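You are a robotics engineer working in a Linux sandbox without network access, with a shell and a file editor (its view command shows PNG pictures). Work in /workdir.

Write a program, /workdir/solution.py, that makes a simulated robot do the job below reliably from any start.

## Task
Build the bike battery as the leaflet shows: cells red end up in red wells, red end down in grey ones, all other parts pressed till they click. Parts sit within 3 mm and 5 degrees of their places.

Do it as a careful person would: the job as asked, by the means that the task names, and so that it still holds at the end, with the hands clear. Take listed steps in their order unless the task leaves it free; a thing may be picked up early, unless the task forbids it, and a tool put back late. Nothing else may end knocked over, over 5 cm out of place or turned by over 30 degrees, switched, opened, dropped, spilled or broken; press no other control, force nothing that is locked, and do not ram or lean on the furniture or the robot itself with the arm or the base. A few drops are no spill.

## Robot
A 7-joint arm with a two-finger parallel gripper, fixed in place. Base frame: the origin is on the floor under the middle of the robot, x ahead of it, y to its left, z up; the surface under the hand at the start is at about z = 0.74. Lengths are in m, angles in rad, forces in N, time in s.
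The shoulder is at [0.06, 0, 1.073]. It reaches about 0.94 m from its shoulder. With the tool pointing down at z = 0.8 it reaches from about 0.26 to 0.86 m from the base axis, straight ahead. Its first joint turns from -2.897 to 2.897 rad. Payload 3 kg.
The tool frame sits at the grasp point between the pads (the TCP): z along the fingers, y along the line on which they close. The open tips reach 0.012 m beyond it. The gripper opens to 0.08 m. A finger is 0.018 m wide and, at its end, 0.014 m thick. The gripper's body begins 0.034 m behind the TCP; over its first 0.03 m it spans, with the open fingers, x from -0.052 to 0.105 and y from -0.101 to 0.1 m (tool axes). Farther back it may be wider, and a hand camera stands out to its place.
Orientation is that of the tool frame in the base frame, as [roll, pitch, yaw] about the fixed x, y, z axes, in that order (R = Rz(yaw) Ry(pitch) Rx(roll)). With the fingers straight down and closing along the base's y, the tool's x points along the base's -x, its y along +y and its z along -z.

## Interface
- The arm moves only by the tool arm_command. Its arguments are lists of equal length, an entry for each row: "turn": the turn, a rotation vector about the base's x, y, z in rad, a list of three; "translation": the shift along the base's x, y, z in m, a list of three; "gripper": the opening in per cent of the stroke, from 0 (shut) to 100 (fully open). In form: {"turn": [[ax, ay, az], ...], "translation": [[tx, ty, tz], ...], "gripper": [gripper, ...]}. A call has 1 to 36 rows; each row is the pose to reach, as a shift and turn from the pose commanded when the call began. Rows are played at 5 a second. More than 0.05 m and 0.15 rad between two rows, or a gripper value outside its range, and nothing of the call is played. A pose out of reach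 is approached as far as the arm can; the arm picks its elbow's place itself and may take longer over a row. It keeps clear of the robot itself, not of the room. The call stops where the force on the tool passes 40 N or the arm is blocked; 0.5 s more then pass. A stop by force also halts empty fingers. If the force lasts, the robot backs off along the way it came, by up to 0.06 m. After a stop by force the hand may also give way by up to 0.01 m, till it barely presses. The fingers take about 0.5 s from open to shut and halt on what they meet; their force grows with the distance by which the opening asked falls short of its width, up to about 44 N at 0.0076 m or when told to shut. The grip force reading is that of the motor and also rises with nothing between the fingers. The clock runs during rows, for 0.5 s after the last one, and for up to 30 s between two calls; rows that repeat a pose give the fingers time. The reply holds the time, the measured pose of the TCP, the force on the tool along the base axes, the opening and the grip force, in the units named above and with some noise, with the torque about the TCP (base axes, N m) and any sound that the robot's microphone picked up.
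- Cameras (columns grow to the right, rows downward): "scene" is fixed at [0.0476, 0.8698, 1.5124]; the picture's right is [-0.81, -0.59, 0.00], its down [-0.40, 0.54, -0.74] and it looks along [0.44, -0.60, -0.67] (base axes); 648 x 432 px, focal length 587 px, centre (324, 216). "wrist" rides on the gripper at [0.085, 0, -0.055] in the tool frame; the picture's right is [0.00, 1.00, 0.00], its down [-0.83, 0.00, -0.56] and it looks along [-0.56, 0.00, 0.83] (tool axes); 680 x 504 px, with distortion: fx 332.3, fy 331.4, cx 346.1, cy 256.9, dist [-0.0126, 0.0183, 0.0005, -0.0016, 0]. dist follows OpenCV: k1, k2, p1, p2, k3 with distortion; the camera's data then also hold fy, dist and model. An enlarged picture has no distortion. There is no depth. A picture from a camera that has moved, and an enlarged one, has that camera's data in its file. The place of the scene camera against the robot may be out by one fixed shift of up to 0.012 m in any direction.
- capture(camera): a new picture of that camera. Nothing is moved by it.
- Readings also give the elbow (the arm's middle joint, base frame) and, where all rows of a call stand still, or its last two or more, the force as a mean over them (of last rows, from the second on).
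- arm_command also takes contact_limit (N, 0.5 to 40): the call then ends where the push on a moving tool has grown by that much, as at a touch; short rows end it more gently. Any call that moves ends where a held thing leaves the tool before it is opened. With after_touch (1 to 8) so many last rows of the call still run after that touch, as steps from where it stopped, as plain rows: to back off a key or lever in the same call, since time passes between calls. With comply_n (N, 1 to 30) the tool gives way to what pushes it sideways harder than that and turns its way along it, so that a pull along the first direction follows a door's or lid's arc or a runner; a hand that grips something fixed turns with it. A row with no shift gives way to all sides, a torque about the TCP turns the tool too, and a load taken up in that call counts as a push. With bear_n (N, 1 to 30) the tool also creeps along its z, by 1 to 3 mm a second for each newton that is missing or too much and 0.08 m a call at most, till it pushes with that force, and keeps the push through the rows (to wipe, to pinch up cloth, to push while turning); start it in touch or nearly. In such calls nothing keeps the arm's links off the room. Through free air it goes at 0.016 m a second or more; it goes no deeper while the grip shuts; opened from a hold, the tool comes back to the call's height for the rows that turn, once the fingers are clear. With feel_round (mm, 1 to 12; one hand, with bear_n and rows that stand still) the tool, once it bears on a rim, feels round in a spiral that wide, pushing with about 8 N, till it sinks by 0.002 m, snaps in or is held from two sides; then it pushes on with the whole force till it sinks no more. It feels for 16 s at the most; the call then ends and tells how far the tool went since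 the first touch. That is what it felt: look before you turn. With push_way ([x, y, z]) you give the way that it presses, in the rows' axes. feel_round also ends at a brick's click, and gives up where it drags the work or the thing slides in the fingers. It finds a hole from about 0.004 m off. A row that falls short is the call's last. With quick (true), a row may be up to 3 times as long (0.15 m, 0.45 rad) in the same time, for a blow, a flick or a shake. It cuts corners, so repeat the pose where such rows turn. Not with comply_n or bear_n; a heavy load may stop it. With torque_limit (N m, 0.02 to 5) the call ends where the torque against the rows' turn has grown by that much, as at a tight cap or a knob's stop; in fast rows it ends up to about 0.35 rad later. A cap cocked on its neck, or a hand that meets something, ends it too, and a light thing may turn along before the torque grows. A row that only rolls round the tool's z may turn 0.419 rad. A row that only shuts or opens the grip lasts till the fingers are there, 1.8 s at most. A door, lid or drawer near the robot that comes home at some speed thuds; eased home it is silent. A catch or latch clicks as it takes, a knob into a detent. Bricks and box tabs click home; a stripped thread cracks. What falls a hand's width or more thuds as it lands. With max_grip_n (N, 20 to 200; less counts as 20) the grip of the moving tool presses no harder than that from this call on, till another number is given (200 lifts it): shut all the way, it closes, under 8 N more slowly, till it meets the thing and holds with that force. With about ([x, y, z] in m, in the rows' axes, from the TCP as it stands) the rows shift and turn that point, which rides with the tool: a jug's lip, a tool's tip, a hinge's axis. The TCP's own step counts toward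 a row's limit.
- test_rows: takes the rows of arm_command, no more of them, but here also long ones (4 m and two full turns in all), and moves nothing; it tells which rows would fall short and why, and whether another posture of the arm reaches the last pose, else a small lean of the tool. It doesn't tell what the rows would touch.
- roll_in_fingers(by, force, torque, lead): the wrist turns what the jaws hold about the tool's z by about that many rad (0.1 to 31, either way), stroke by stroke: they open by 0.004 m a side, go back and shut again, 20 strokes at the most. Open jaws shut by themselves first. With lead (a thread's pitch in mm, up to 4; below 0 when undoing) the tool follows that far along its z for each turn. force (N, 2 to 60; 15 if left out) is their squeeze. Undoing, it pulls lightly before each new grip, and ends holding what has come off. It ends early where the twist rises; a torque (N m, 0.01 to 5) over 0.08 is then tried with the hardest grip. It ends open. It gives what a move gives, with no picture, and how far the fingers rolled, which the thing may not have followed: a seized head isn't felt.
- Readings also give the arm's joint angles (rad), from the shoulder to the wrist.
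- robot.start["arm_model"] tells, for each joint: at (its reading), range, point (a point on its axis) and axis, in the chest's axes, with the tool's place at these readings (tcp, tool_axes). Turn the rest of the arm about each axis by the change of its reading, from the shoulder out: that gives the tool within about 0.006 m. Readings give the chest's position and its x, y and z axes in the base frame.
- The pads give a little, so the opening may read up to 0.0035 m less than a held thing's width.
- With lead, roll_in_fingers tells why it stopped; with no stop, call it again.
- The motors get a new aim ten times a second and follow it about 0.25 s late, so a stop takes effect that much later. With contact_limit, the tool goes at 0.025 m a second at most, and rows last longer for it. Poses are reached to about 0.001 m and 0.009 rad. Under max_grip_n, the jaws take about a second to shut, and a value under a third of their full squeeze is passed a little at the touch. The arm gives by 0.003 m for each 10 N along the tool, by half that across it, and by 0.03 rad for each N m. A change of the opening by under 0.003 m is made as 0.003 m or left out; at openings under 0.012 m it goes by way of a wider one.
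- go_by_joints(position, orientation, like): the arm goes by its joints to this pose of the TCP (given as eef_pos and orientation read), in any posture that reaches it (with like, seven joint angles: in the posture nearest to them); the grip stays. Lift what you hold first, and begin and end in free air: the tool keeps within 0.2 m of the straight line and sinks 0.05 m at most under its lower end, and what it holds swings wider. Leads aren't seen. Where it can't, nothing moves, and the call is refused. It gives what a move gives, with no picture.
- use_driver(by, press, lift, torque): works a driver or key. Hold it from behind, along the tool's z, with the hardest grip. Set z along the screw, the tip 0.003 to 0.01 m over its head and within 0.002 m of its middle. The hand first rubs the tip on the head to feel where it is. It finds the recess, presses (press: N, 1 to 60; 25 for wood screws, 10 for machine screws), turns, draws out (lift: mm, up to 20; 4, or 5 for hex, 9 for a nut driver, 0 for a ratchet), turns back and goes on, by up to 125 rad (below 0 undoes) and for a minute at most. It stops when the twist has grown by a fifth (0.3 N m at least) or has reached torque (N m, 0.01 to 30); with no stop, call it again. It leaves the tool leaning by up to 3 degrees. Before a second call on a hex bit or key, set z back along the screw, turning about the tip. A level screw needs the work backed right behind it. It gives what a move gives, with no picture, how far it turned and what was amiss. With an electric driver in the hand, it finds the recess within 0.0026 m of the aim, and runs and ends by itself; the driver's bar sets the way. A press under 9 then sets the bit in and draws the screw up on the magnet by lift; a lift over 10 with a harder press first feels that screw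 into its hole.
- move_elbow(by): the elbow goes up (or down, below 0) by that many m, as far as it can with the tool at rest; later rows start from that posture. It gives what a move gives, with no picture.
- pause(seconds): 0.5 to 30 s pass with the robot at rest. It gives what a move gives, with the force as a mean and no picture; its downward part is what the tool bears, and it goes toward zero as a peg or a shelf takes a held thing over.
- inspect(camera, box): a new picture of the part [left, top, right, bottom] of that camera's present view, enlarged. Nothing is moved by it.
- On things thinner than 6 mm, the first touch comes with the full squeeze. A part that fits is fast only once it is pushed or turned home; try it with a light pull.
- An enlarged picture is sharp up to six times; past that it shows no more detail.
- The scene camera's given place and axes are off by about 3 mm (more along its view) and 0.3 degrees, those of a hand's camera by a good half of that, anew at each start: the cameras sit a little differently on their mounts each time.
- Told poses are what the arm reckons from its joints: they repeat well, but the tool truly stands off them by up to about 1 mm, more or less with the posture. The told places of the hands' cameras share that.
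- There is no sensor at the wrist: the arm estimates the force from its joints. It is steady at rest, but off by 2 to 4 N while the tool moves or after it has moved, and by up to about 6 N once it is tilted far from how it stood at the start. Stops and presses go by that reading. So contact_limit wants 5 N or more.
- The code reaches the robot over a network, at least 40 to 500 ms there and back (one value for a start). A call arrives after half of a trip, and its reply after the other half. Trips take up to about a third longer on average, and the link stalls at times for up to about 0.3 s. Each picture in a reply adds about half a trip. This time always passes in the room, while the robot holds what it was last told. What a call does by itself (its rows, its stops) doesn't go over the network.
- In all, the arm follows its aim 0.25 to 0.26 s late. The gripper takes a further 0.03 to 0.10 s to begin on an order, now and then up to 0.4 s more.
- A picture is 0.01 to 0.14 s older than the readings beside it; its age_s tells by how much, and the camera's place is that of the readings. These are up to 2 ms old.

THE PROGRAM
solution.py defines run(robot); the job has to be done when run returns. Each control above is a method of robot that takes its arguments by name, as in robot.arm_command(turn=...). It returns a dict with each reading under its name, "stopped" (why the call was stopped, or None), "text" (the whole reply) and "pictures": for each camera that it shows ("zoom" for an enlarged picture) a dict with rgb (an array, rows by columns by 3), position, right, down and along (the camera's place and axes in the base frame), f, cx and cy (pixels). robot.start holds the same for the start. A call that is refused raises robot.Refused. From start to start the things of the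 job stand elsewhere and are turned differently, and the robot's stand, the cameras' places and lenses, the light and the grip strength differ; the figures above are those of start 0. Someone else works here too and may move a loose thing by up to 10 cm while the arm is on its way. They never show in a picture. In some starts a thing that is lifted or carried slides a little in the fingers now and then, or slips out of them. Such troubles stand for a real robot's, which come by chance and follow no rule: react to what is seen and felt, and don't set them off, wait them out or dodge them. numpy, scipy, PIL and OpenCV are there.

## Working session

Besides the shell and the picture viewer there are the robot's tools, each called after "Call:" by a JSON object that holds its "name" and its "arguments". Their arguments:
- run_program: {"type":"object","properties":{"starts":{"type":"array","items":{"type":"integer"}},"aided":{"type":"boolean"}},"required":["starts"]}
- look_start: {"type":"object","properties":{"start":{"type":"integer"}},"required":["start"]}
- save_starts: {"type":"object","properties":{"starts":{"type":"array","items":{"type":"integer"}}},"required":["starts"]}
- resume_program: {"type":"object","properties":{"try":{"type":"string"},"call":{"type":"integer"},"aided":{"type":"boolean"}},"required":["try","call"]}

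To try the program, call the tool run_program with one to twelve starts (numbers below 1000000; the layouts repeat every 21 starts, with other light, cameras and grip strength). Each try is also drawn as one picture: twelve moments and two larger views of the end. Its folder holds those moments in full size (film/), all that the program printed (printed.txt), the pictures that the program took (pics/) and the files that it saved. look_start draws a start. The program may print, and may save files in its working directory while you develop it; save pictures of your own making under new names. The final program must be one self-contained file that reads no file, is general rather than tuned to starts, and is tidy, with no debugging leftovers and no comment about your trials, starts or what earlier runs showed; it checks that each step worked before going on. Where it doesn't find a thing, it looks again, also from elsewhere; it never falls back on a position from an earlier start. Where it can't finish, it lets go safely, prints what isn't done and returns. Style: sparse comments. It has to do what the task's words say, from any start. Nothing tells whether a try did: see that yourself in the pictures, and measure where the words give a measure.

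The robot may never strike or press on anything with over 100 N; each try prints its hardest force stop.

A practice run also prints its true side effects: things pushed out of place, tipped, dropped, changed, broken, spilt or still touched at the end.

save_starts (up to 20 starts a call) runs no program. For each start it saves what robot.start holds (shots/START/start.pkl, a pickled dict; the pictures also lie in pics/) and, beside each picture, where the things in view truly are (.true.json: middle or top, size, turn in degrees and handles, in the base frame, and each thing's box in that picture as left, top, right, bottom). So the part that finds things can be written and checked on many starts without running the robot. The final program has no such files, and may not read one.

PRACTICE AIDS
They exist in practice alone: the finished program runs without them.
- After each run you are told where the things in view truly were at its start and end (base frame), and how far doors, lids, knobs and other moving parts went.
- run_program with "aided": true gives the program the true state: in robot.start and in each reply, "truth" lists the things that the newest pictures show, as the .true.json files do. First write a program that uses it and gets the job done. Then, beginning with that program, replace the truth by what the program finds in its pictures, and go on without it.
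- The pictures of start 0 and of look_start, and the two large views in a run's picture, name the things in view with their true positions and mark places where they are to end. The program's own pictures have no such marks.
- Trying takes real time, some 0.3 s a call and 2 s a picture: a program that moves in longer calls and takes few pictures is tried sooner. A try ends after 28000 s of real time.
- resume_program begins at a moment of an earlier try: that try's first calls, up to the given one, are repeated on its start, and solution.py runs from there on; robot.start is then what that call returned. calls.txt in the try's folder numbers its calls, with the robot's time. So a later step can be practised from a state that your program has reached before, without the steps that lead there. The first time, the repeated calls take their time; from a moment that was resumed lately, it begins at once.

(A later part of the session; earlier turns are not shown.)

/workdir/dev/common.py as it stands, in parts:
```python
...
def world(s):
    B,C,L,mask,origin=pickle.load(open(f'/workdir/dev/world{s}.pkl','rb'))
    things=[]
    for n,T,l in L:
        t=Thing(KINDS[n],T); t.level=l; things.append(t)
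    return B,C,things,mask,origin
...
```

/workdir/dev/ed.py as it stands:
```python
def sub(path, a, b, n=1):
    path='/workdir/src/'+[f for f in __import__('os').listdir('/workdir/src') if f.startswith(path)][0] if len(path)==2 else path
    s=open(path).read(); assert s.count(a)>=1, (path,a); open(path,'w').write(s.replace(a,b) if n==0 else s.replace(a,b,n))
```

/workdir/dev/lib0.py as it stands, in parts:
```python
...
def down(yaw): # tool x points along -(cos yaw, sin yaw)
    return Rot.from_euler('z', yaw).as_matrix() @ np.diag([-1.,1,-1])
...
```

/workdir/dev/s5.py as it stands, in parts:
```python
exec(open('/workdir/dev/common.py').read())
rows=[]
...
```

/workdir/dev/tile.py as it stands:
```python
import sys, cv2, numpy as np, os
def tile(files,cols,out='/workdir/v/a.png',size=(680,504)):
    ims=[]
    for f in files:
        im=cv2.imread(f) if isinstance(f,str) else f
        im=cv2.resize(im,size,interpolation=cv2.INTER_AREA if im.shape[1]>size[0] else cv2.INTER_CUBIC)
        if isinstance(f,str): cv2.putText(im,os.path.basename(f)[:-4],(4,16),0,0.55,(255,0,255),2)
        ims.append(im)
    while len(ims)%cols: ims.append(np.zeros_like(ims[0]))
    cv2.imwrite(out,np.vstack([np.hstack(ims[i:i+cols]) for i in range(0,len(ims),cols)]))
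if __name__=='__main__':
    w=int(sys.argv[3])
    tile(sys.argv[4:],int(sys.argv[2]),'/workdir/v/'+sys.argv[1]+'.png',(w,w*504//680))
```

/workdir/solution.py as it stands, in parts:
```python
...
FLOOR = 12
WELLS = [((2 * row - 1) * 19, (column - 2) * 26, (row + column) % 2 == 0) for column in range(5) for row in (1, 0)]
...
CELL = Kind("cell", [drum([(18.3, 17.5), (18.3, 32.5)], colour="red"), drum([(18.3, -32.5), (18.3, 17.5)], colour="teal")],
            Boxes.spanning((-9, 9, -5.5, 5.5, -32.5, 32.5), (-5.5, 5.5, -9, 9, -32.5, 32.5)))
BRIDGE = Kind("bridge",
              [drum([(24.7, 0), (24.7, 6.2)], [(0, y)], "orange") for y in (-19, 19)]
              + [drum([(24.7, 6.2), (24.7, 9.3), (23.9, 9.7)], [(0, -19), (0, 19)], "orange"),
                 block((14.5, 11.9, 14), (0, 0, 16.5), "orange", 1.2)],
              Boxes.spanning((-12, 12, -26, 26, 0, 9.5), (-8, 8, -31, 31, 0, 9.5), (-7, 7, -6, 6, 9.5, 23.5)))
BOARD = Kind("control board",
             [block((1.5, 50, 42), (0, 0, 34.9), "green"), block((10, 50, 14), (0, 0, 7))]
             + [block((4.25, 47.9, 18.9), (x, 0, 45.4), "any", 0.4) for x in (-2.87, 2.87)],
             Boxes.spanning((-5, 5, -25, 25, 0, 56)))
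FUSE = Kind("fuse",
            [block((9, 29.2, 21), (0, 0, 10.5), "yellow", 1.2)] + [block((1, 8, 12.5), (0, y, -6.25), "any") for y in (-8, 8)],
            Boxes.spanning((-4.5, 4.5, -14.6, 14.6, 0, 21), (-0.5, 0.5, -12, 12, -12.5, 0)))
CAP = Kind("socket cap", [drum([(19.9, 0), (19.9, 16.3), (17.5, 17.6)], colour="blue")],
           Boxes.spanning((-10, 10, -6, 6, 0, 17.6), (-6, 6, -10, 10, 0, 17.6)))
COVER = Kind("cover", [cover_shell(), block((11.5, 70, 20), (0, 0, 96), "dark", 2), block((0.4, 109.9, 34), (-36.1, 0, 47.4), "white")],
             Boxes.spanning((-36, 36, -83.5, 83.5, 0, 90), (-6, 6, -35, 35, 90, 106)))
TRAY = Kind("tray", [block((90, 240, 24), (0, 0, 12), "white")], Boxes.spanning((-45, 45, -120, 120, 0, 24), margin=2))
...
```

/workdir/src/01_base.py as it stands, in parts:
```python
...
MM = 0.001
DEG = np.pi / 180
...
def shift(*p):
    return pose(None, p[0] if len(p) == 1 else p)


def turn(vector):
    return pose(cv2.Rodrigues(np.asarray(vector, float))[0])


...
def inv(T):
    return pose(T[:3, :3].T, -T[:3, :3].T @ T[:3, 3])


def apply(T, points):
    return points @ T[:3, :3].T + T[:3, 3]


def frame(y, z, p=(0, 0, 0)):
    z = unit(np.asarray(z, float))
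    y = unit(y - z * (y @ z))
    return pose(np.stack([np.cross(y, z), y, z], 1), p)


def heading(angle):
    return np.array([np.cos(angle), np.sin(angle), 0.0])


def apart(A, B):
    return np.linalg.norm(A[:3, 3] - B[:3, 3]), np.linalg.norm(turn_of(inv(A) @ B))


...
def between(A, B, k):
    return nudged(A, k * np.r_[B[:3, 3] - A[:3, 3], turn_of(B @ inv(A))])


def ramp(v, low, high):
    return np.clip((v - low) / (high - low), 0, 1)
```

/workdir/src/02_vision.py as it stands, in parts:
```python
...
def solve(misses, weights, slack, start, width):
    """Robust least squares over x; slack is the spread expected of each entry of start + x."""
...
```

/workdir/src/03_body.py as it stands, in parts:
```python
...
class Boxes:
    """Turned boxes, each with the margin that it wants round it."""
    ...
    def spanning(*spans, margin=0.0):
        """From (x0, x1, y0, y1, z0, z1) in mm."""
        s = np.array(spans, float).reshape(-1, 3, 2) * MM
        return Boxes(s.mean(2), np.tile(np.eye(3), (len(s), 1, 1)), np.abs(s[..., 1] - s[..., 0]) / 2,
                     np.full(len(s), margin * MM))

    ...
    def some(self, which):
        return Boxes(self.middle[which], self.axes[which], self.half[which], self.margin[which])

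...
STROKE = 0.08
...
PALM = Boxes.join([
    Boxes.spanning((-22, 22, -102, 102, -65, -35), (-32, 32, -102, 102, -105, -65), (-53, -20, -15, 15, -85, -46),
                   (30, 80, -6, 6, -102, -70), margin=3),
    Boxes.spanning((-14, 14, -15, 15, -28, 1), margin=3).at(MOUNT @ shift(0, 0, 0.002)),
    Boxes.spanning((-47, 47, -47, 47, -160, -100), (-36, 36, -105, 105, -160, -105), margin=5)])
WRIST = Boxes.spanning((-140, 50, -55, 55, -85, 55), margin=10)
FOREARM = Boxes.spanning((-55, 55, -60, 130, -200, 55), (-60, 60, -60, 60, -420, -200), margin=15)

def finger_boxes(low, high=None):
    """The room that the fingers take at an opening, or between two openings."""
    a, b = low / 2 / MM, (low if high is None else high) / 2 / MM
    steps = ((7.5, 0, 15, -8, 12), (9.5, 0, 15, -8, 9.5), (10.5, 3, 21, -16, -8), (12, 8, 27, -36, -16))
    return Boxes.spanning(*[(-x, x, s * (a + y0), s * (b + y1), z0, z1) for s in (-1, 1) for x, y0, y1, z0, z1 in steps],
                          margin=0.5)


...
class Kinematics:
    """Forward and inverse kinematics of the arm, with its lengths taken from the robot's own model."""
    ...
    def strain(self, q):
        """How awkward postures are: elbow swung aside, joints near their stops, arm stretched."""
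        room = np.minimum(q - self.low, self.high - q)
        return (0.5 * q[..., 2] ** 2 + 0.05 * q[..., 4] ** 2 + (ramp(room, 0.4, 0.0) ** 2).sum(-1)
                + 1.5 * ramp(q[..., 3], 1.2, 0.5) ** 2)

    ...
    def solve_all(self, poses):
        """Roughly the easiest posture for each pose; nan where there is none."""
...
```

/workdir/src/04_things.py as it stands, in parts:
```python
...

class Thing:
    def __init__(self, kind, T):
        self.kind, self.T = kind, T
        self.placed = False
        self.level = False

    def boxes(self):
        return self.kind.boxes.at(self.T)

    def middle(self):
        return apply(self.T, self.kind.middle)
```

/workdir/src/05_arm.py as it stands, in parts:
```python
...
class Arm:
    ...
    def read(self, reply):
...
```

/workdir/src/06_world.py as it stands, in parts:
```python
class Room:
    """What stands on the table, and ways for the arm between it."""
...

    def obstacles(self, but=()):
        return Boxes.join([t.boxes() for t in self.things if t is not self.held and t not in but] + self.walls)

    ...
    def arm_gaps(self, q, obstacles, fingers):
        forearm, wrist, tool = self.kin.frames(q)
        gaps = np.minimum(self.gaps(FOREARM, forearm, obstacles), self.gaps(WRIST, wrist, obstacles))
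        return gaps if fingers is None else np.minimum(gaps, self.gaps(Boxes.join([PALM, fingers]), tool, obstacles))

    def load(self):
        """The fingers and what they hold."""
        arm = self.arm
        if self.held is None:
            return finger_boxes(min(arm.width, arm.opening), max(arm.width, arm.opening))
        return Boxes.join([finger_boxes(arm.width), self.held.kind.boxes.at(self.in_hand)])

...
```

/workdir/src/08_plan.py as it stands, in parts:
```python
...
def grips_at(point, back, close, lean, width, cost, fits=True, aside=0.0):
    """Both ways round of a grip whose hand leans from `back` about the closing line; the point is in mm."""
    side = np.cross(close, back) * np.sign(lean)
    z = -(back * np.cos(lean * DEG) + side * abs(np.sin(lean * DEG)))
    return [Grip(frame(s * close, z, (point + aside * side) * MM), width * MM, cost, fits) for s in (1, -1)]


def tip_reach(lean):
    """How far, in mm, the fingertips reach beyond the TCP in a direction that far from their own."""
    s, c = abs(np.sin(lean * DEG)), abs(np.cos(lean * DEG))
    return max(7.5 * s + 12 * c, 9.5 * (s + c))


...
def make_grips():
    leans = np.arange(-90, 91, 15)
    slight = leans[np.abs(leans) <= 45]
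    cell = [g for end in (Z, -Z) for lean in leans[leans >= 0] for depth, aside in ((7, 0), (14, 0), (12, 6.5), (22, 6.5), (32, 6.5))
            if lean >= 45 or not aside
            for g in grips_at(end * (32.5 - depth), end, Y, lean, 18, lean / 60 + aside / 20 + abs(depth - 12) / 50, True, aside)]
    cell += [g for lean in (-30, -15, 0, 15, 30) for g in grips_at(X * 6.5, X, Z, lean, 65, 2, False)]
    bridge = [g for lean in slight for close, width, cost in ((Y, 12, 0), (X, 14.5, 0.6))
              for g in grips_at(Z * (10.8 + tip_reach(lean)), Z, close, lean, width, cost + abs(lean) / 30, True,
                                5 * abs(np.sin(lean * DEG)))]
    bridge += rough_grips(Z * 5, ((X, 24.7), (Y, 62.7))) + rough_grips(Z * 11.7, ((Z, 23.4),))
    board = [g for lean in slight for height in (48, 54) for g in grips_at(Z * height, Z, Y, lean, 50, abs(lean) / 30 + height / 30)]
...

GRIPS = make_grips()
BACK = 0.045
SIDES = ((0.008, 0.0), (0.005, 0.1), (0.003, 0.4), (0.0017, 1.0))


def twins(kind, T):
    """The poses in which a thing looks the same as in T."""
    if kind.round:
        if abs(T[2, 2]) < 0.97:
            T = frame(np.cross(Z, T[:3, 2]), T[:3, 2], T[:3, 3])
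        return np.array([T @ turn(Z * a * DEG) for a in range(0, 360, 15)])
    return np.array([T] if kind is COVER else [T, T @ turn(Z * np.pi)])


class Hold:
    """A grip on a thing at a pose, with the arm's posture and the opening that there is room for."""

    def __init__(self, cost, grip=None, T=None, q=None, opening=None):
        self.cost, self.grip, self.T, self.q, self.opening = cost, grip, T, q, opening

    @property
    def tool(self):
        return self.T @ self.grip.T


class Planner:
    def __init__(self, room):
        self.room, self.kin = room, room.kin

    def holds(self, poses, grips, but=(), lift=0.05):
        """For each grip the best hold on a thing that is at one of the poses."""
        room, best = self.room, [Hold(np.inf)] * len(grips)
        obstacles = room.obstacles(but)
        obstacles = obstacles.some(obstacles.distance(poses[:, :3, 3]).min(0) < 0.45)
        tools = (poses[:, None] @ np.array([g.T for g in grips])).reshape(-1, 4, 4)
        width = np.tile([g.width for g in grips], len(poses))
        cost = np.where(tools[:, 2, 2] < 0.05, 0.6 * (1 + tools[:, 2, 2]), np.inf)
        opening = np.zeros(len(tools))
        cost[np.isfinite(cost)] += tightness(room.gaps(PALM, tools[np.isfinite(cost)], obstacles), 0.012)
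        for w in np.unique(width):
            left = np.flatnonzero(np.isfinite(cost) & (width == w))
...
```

```bash
cd /workdir && python - <<'EOF'
exec(open('/workdir/dev/ed.py').read())
s=open('src/08_plan.py').read()
a=s.index('GRIPS = make_grips()')
s=s[:a]+'''GRIPS = make_grips()
DRAGS = [g for along in (-45, 0, 45) for angle in np.arange(0, 360, 30) * DEG for lean in (0, 20, 40)
         for close in [np.array([0, np.cos(angle), np.sin(angle)])] for up in (X, -X)
         for g in grips_at(up * (37 + tip_reach(lean)) + Y * along + Z * 45, up, close, lean, 34, lean / 40 + abs(along) / 30, False)]
ASKEW = {BRIDGE: (12, 24), FUSE: (12,)}
SIDES = ((0.008, 0.0), (0.005, 0.1), (0.003, 0.4), (0.0017, 1.0))
BACK = 0.045
HOP = 3


def twins(kind, T):
    """The poses in which a thing looks the same as in T."""
    if kind.round:
        if abs(T[2, 2]) < 0.97:
            T = frame(np.cross(Z, T[:3, 2]), T[:3, 2], T[:3, 3])
        return np.array([T @ turn(Z * a * DEG) for a in range(0, 360, 15)])
    return np.array([T] if kind is COVER else [T, T @ turn(Z * np.pi)])


def costs(holds):
    return np.array([h.cost for h in holds])


def tightness(gaps, ample):
    return np.where(gaps > 0, ramp(gaps, ample, 0) ** 2, np.inf)


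class Hold:
    """A grip on a thing at a pose, with the arm's posture and the opening that there is room for."""

    def __init__(self, cost, grip=None, T=None, q=None, opening=None):
        self.cost, self.grip, self.T, self.q, self.opening = cost, grip, T, q, opening
        self.home = False

    @property
    def tool(self):
        return self.T @ self.grip.T


class Planner:
    def __init__(self, room):
        self.room, self.kin = room, room.kin

    def holds(self, poses, grips, but=(), lift=0.05, sides=SIDES):
        """For each grip the best hold on a thing that is at one of the poses."""
        room, best = self.room, [Hold(np.inf)] * len(grips)
        obstacles = room.obstacles(but)
        obstacles = obstacles.some(obstacles.distance(poses[:, :3, 3]).min(0) < 0.45)
        tools = (poses[:, None] @ np.array([g.T for g in grips])).reshape(-1, 4, 4)
        width = np.tile([g.width for g in grips], len(poses))
        cost = np.where(tools[:, 2, 2] < 0.05, 0.6 * (1 + tools[:, 2, 2]), np.inf)
        opening = np.zeros(len(tools))
        cost[np.isfinite(cost)] += tightness(room.gaps(PALM, tools[np.isfinite(cost)], obstacles), 0.012)
        for w in np.unique(width):
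            left = np.flatnonzero(np.isfinite(cost) & (width == w))
            left = left[room.gaps(finger_boxes(w), tools[left], Boxes.spanning()) > 0]
            extra = np.full(len(tools), np.inf)
            for side, price in sides:
                wide = min(w + 2 * side, STROKE)
                left = left[extra[left] > price]
                gaps = [room.gaps(finger_boxes(w, wide), tools[left] @ shift(0, 0, -k), obstacles, False) for k in (0, 0.02)]
                offer = price + tightness(np.min(gaps, 0), 0.003)
                better = offer < extra[left]
                extra[left[better]], opening[left[better]] = offer[better], wide
            cost[width == w] += extra[width == w]
        left = np.flatnonzero(np.isfinite(cost))
        q = np.full((len(tools), 7), np.nan)
        q[left] = self.kin.solve_all(tools[left])
        left = left[np.isfinite(q[left, 0])]
        cost[left] += self.kin.strain(q[left]) + tightness(room.arm_gaps(q[left], obstacles, None), 0.02)
        left = left[np.isfinite(cost[left])]
        for moved in (tools[left] @ shift(0, 0, -BACK), shift(0, 0, lift / 2) @ tools[left], shift(0, 0, lift) @ tools[left]):
            cost[left] += np.where(room.gaps(PALM, moved, obstacles) > 0, 0, np.inf)
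        for k in sorted(left, key=lambda k: cost[k]):
            number = k % len(grips)
            if np.isfinite(cost[k]) and best[number].grip is None:
                beside = [self.kin.solve(T, q[k]) for T in (tools[k] @ shift(0, 0, -BACK), shift(0, 0, lift) @ tools[k])]
                if all(b is not None and np.abs(b - q[k]).max() < 0.7 for b in beside):
                    best[number] = Hold(cost[k], grips[number], poses[k // len(grips)], q[k], opening[k])
        return best

    def picks(self, thing, but=()):
        """Holds on a thing where it is. A small thing may be taken askew: the fingers turn it as they close."""
        kind, grips = thing.kind, GRIPS[thing.kind]
        best = self.holds(twins(kind, thing.T), grips, [thing, *but])
        for angle in ASKEW.get(kind, ()) if thing.level else ():
            turned = [shift(thing.middle()) @ turn(Z * a * DEG) @ shift(-thing.middle()) @ thing.T for a in (angle, -angle)]
            others = self.holds(np.vstack([twins(kind, T) for T in turned]), grips, [thing, *but], sides=SIDES[:1])
            for hold in (h for h in others if h.grip):
                hold.cost += 1 + angle / 12 if hold.grip.width < 0.04 else np.inf
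            best = [min(pair, key=lambda h: h.cost) for pair in zip(best, others)]
        return best

    def homes(self, thing, place, grips, but=()):
        holds = self.holds(twins(thing.kind, place.T), grips, [thing, *but], place.lift)
        for hold in holds:
            hold.home = True
        return [h if g.fits else Hold(np.inf) for h, g in zip(holds, grips)]

    def spots(self, thing, rest, count):
        """Poses on free parts of the table in easy reach; the flat fuse may also lie on the empty tray."""
        room, kind = self.room, thing.kind
        poses = np.array([shift(p) for p in room.surface]) @ rest
        footprint = kind.boxes.at(poses)
        free = footprint.gaps(room.obstacles([thing]), 0.11).reshape(len(poses), -1).min(1)
        inside = room.inland(room.surface[:, None] + apply(rest, kind.points[::7]) * (1, 1, 0)).min(1)
        reach = np.linalg.norm((room.surface - self.kin.shoulder)[:, :2], axis=1)
        merit = (free + 2 * np.minimum(inside, 0.05) - 0.6 * np.maximum(np.abs(reach - 0.55) - 0.09, 0)
                 - 0.03 * np.linalg.norm(room.surface - thing.middle(), axis=1))
        merit[(free < 0.012) | (inside < 0.015)] = -np.inf
        found = []
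        while len(found) < count and np.isfinite(merit.max()):
            found.append(poses[merit.argmax()])
            merit[np.linalg.norm(room.surface - room.surface[merit.argmax()], axis=1) < 0.15] = -np.inf
        if kind is FUSE:
            found += [shift(apply(t.T, np.array([0, y, 0.024]))) @ rest for t in room.things if t.kind is TRAY for y in (-0.07, 0.07)]
        return found

    def rests(self, thing, grips):
        """The holds at each of the ways in which the thing can be laid down."""
        kind = thing.kind
        return [self.holds(twins(kind, T), grips, [thing]) for rest in kind.stable
                for yaw in ([0] if kind.round and abs(rest[2, 2]) > 0.99 else range(0, 360, 30))
                for T in self.spots(thing, turn(Z * yaw * DEG) @ rest, 2)]

    def move(self, thing, place, here=None, park=False):
        """The next move towards a place: its cost, a hold on the thing where it is and one where it goes."""
        grips = GRIPS[thing.kind]
        price = np.array([g.cost for g in grips])
        here = here or self.picks(thing)
        best = np.inf, None, None
        if not np.isfinite(costs(here).min()):
            return best
        there = self.homes(thing, place, grips)
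        home = costs(there) + price
        if not park:
            k = (costs(here) + home).argmin()
            best = costs(here)[k] + home[k], here[k], there[k]
        rests = self.rests(thing, grips) if best[0] > 2 * HOP and (park or np.isfinite(home.min())) else []
        if rests:
            stop = np.array([costs(r) for r in rests])
            left = np.minimum((stop + home).min(1), 20 if park else np.inf)
            for _ in range(2):
                left = np.minimum(left, (stop + price + (stop + left[:, None]).min(0)).min(1) + HOP)
            total = costs(here) + price + stop + left[:, None] + HOP
            r, k = np.unravel_index(total.argmin(), total.shape)
            if total[r, k] < best[0]:
                best = total[r, k], here[k], rests[r][k]
        return best

    def blockers(self, thing, place):
        """The fewest loose things that must go before a thing can be taken and put in its place."""
        def possible(gone):
            return np.isfinite(costs(self.picks(thing, gone)).min() + costs(self.homes(thing, place, GRIPS[thing.kind], gone)).min())

        def distance(other):
            return other.boxes().distance(np.array([thing.middle(), place.T[:3, 3]])).min()

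        gone = sorted((t for t in self.room.things if t.kind in GRIPS and not t.placed and t is not thing and distance(t) < 0.3),
                      key=distance, reverse=True)
        if not possible(gone):
            return []
        for other in list(gone):
            if possible([t for t in gone if t is not other]):
                gone.remove(other)
        return gone

    def drag(self, thing):
        """Holds at both ends of a short slide over the table that brings the lying cover to where it can be taken."""
        room, middle = self.room, thing.middle()
        grips = [g for g in DRAGS if (thing.T @ g.T)[2, 2] < 0]
        here = self.holds(thing.T[None], grips, [thing], sides=SIDES[-1:])
        obstacles = room.obstacles([thing])
        least = min(thing.boxes().gaps(obstacles).min(), 0.006) - 0.001
        slides = [(far + 0.05 * abs(angle), shift(middle + far * heading(way)) @ turn(Z * angle) @ shift(-middle) @ thing.T)
                  for far in (0.02, 0.04, 0.07, 0.1, 0.14) for way in np.arange(0, 360, 30) * DEG
                  for angle in np.array([0, -20, 20, -40, 40]) * DEG]
        best = np.inf, None, None
        for length, T in sorted(slides, key=lambda s: s[0]):
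            path = [between(thing.T, T, k) for k in np.linspace(0.2, 1, 5)]
            if 30 * length > best[0] or thing.kind.boxes.at(path).gaps(obstacles).min() < least:
                continue
            ease = np.sort(costs(self.holds(T[None], GRIPS[thing.kind], [thing])) + [g.cost for g in GRIPS[thing.kind]])[1]
            if 30 * length + ease < best[0] and room.inland(apply(T, thing.kind.points)).min() > 0.01:
                there = self.holds(T[None], grips, [thing], sides=SIDES[-1:])
                total = costs(here) + costs(there) + [g.cost for g in grips] + 30 * length + ease
                if total.min() < best[0]:
                    best = total.min(), here[total.argmin()], there[total.argmin()]
        return best


'''
s=s.replace('for lean in leans[leans >= 0] for depth','for lean in (0, 10, 20, 30, 38, 45, 60, 75, 90) for depth')
open('src/08_plan.py','w').write(s)
sub('03','''WRIST = Boxes.spanning((-140, 50, -55, 55, -85, 55), margin=10)
FOREARM = Boxes.spanning((-55, 55, -60, 130, -200, 55), (-60, 60, -60, 60, -420, -200), margin=15)''',
'''WRIST = Boxes.spanning((-140, 20, -50, 50, -85, 55), (-50, 52, -50, 50, -30, 30), margin=8)
FOREARM = Boxes.spanning((-55, 55, -60, 130, -200, 25), (-28, 28, -60, 130, 25, 55), (-60, 60, -60, 60, -420, -200), margin=10)''')
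sub('06','''    def obstacles(self''','''    def set_top(self, corners):
        """Takes the table's outline, and spreads points over it."""
        self.edges = ConvexHull(corners[:, :2]).equations
        low, high = corners.min(0), corners.max(0)
        grid = np.array(list(itertools.product(np.arange(low[0], high[0], 0.025), np.arange(low[1], high[1], 0.025), [self.table])))
        self.surface = grid[(self.inland(grid) > 0.02) & (np.linalg.norm(grid - self.kin.shoulder, axis=1) < 0.85)]

    def inland(self, points):
        """How far points lie from the table's edge."""
        return -(points[..., :2] @ self.edges[:, :2].T + self.edges[:, 2]).max(-1)

    def obstacles(self''')
sub('04','''class Thing:''','''class Place:
    """Where a part belongs, and how far it goes straight down to get there."""

    def __init__(self, name, kind, T, lift):
        self.name, self.kind, self.T, self.lift = name, kind, T, lift * MM


def places(case):
    """The leaflet's steps, each with its places."""
    def at(x, y, z, R=turn(Z * np.pi / 2)):
        return case @ shift(np.array([x, y, z]) * MM) @ R

    return [[Place("a cell, red end up", CELL, at(x, y, FLOOR + 32.5), 70) for x, y, red in WELLS if red],
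            [Place("a cell, red end down", CELL, at(x, y, FLOOR + 32.5, turn(X * np.pi)), 70) for x, y, red in WELLS if not red],
            [Place("a bridge", BRIDGE, at(0, y, 70.5), 30) for x, y, _ in WELLS if x > 0],
            [Place("the control board", BOARD, at(0, -79, FLOOR), 40)],
            [Place("the fuse", FUSE, at(0, -115, 28), 30)],
            [Place("the socket cap", CAP, at(0, 91, FLOOR), 30)],
            [Place("the cover", COVER, at(0, -12, FLOOR, np.eye(4)), 90)]]


class Thing:''')
EOF
cat > dev/p1.py <<'EOF'
exec(open('/workdir/dev/common.py').read())
class FakeArm:
    def __init__(s,st): s.kin=Kinematics(st); s.width=s.opening=0.08
def mkroom(s):
    B,C,things,mask,origin=world(s)
    room=Room(FakeArm(pickle.load(open(f'/workdir/shots/{s}/start.pkl','rb'))))
    room.table=B[2,3]; room.things=things
    ij=cv2.convexHull(np.argwhere(mask)[:,::-1].astype(np.int32))[:,0]
    room.set_top(apply(origin,np.c_[ij*0.003,0*ij[:,0]]))
    room.walls=[Boxes.spanning((530,700,-900,900,-100,1200),margin=10).at(B)]
    return B,room
def desc(h):
    z=h.tool[:3,2]; return f't{np.degrees(np.arccos(-z[2])):.0f}o{(h.opening-h.grip.width)/2/MM:.0f}'
def say(m,t): return f'({m[0]:.1f} w{m[1].grip.width/MM:.0f} {desc(m[1])}>{desc(m[2])}'+(' askew' if not t.kind.round and apart(m[1].T,t.T)[1]%np.pi>0.1 and apart(m[1].T,t.T)[1]<3 else '')+(' tray' if not m[2].home and t.kind is FUSE and m[2].T[2,3]>0.76 else '')+')'
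if __name__=='__main__':
  for s in map(int,sys.argv[1:]):
    B,room=mkroom(s); P=Planner(room); t0=time.time(); line=f'{s}:'; PL=places(B); worst=0
    for place in sum(PL,[]):
        kind=place.kind; G=place.T
        ts=[t for t in room.things if t.kind is kind and not t.placed]
        ts.sort(key=lambda t:(-round(t.T[2,2]*G[2,2]) if kind is CELL else 0,np.linalg.norm(t.middle()-P.kin.shoulder)))
        t=ts[0]; line+=' '+kind.name[-3:]
        for hop in range(7):
            t1=time.time(); m=P.move(t,place); u=t
            if not np.isfinite(m[0]):
                bl=P.blockers(t,place)
                if bl:
                    u=bl[0]; line+=f'<{len(bl)}{u.kind.name}'; m=P.move(u,[p for p in sum(PL,[]) if p.kind is u.kind][0],park=True)
                if not np.isfinite(m[0]) and u.kind is COVER:
                    m=P.drag(u); line+='DRAG'
                    if m[1]: line+=f'{apply(inv(B),apply(m[2].T,COVER.middle))-apply(inv(B),u.middle())}{apart(m[1].T,m[2].T)[1]/DEG:.0f}'
                if not np.isfinite(m[0]): line+='!FAIL'; break
            worst=max(worst,time.time()-t1)
            if kind in(CELL,BRIDGE) and m[0]<2.5: line+=f'{m[0]:.1f}'
            else: line+=say(m,u)
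            u.T=m[2].T
            if m[2].home: break
        t.T=G; t.placed=True
    print(line.replace(' ell',' ').replace(' dge',' b'),f'{time.time()-t0:.0f}s {worst:.0f}s',flush=True)
EOF
export OMP_NUM_THREADS=1 OPENBLAS_NUM_THREADS=1; (python dev/p1.py 0 1 2 3 4 5 6 7 8 9 > /tmp/a.txt 2>&1 &  python dev/p1.py 10 11 12 13 14 15 16 17 18 19 > /tmp/b.txt 2>&1; wait); cat /tmp/a.txt /tmp/b.txt | grep -v "^{" | sed 's/ 0\.[0-9]//g; s/ 1\.[0-9]//g; s/ b[01]\.[0-9]//g; s/o8//g; s/ard(2.2 w50 t0>t0)//; s/cap(1.[0-9] w20 t23>t23)//'
```

```text
0:  use(2.5 w29 t45>t45)  verDRAG[-0.02 -0.01  0.  ]20(5.1 w34 t20o2>t20o2)(4.4 w70 t30o5>t60o5)(0.0 w12 t0>t0) 39s 15s
1: b(3.1 w12 t15>t15 askew)  use(2.5 w29 t30>t60)  ver(9.7 w3 t35>t35)(4.4 w70 t45o5>t45o5)(0.0 w12 t0>t0) 25s 4s
2:  use(3.1 w29 t15>t75)  ver(5.4 w70 t15o5>t75o5)(0.0 w12 t0>t0) 23s 4s
3: <1cover(3.0 w12 t0>t0)0.5  use(2.5 w29 t30>t60)  ver(0.0 w12 t0>t0) 30s 11s
4: 2.0  use(7.9 w34 t0>t0)(2.4 w29 t45>t45)  ver(4.5 w70 t30o5>t60o5)(0.0 w12 t0>t0) 33s 7s
5: b(3.2 w12 t15>t15 askew)  use(2.5 w29 t45>t45)  ver(9.9 w3 t35>t35)(4.4 w70 t45o5>t45o5)(0.0 w12 t0>t0) 28s 4s
6:  use!FAIL  ver(9.7 w3 t35>t35)(4.4 w70 t45o5>t45o5)(0.0 w12 t0>t0) 35s 4s
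7:  use!FAIL cap<1cover(4.8 w70 t15o5>t75o5)(1.0 w20 t23>t23) ver(0.0 w12 t0>t0) 38s 13s
8: (2.6 w18 t15>t75)  use(3.3 w29 t15>t75) cap<1cover(4.9 w70 t15o5>t75o5)(1.1 w20 t23>t23) ver(0.0 w12 t0>t0) 30s 11s
9:  use(3.7 w29 t15>t75) cap<1cover(4.5 w70 t15o5>t75o5)(1.1 w20 t23>t23) ver(0.0 w12 t0>t0) 31s 11s
10: ard(2.4 w50 t15>t15) use(2.7 w29 t45>t45)  ver(4.4 w70 t30o5>t60o5)(0.0 w12 t0>t0) 22s 4s
11: 2.1 b(4.2 w14 t15>t15)0.0  use(2.8 w29 t30>t60)  ver(9.7 w3 t35>t35)(4.4 w70 t45o5>t45o5)(0.0 w12 t0>t0) 31s 7s
12:  use(2.6 w29 t30>t60)  ver(9.7 w3 t35>t35)(4.4 w70 t45o5>t45o5)(0.0 w12 t0>t0) 27s 4s
13:  use(2.9 w29 t45>t45)  ver(4.5 w70 t15o5>t75o5)(0.0 w12 t0>t0) 23s 4s
14: b(4.2 w14 t15>t15)0.0  use(8.2 w34 t0>t0)(2.3 w29 t45>t45)  verDRAG[1 -0.01  0.  ]0(5.1 w34 t0o2>t0o2)(9.9 w3 t35>t35)(4.4 w70 t45o5>t45o5)(0.0 w12 t0>t0) 50s 10s
15:  use(2.5 w29 t45>t45)  verDRAG[-0.02 -0.01  0.  ]20(6.7 w34 t40o2>t40o2)(9.7 w3 t35>t35)(4.4 w70 t45o5>t45o5)(0.0 w12 t0>t0) 35s 8s
16:  use(8.1 w34 t23>t23)(2.4 w29 t45>t45)  ver(9.6 w3 t35>t35)(4.4 w70 t45o5>t45o5)(0.0 w12 t0>t0) 34s 7s
17: 2.1 <1cover(6.0 w70 t15o5>t75o5)2.2 b2.1  use(8.3 w29 t22>t22)(2.4 w29 t45>t45)  ver(0.0 w12 t0>t0) 37s 10s
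18: b2.4  use(4.2 w29 t15>t75)  ver(9.7 w3 t35>t35)(4.4 w70 t45o5>t45o5)(0.0 w12 t0>t0) 28s 4s
19: ard(2.4 w50 t15>t15) use(2.9 w29 t15>t75)  verDRAG[-0.02 1  0.  ]0(5.3 w34 t20o2>t20o2)(9.7 w3 t35>t35)(4.4 w70 t45o5>t45o5)(0.0 w12 t0>t0) 41s 13s
```

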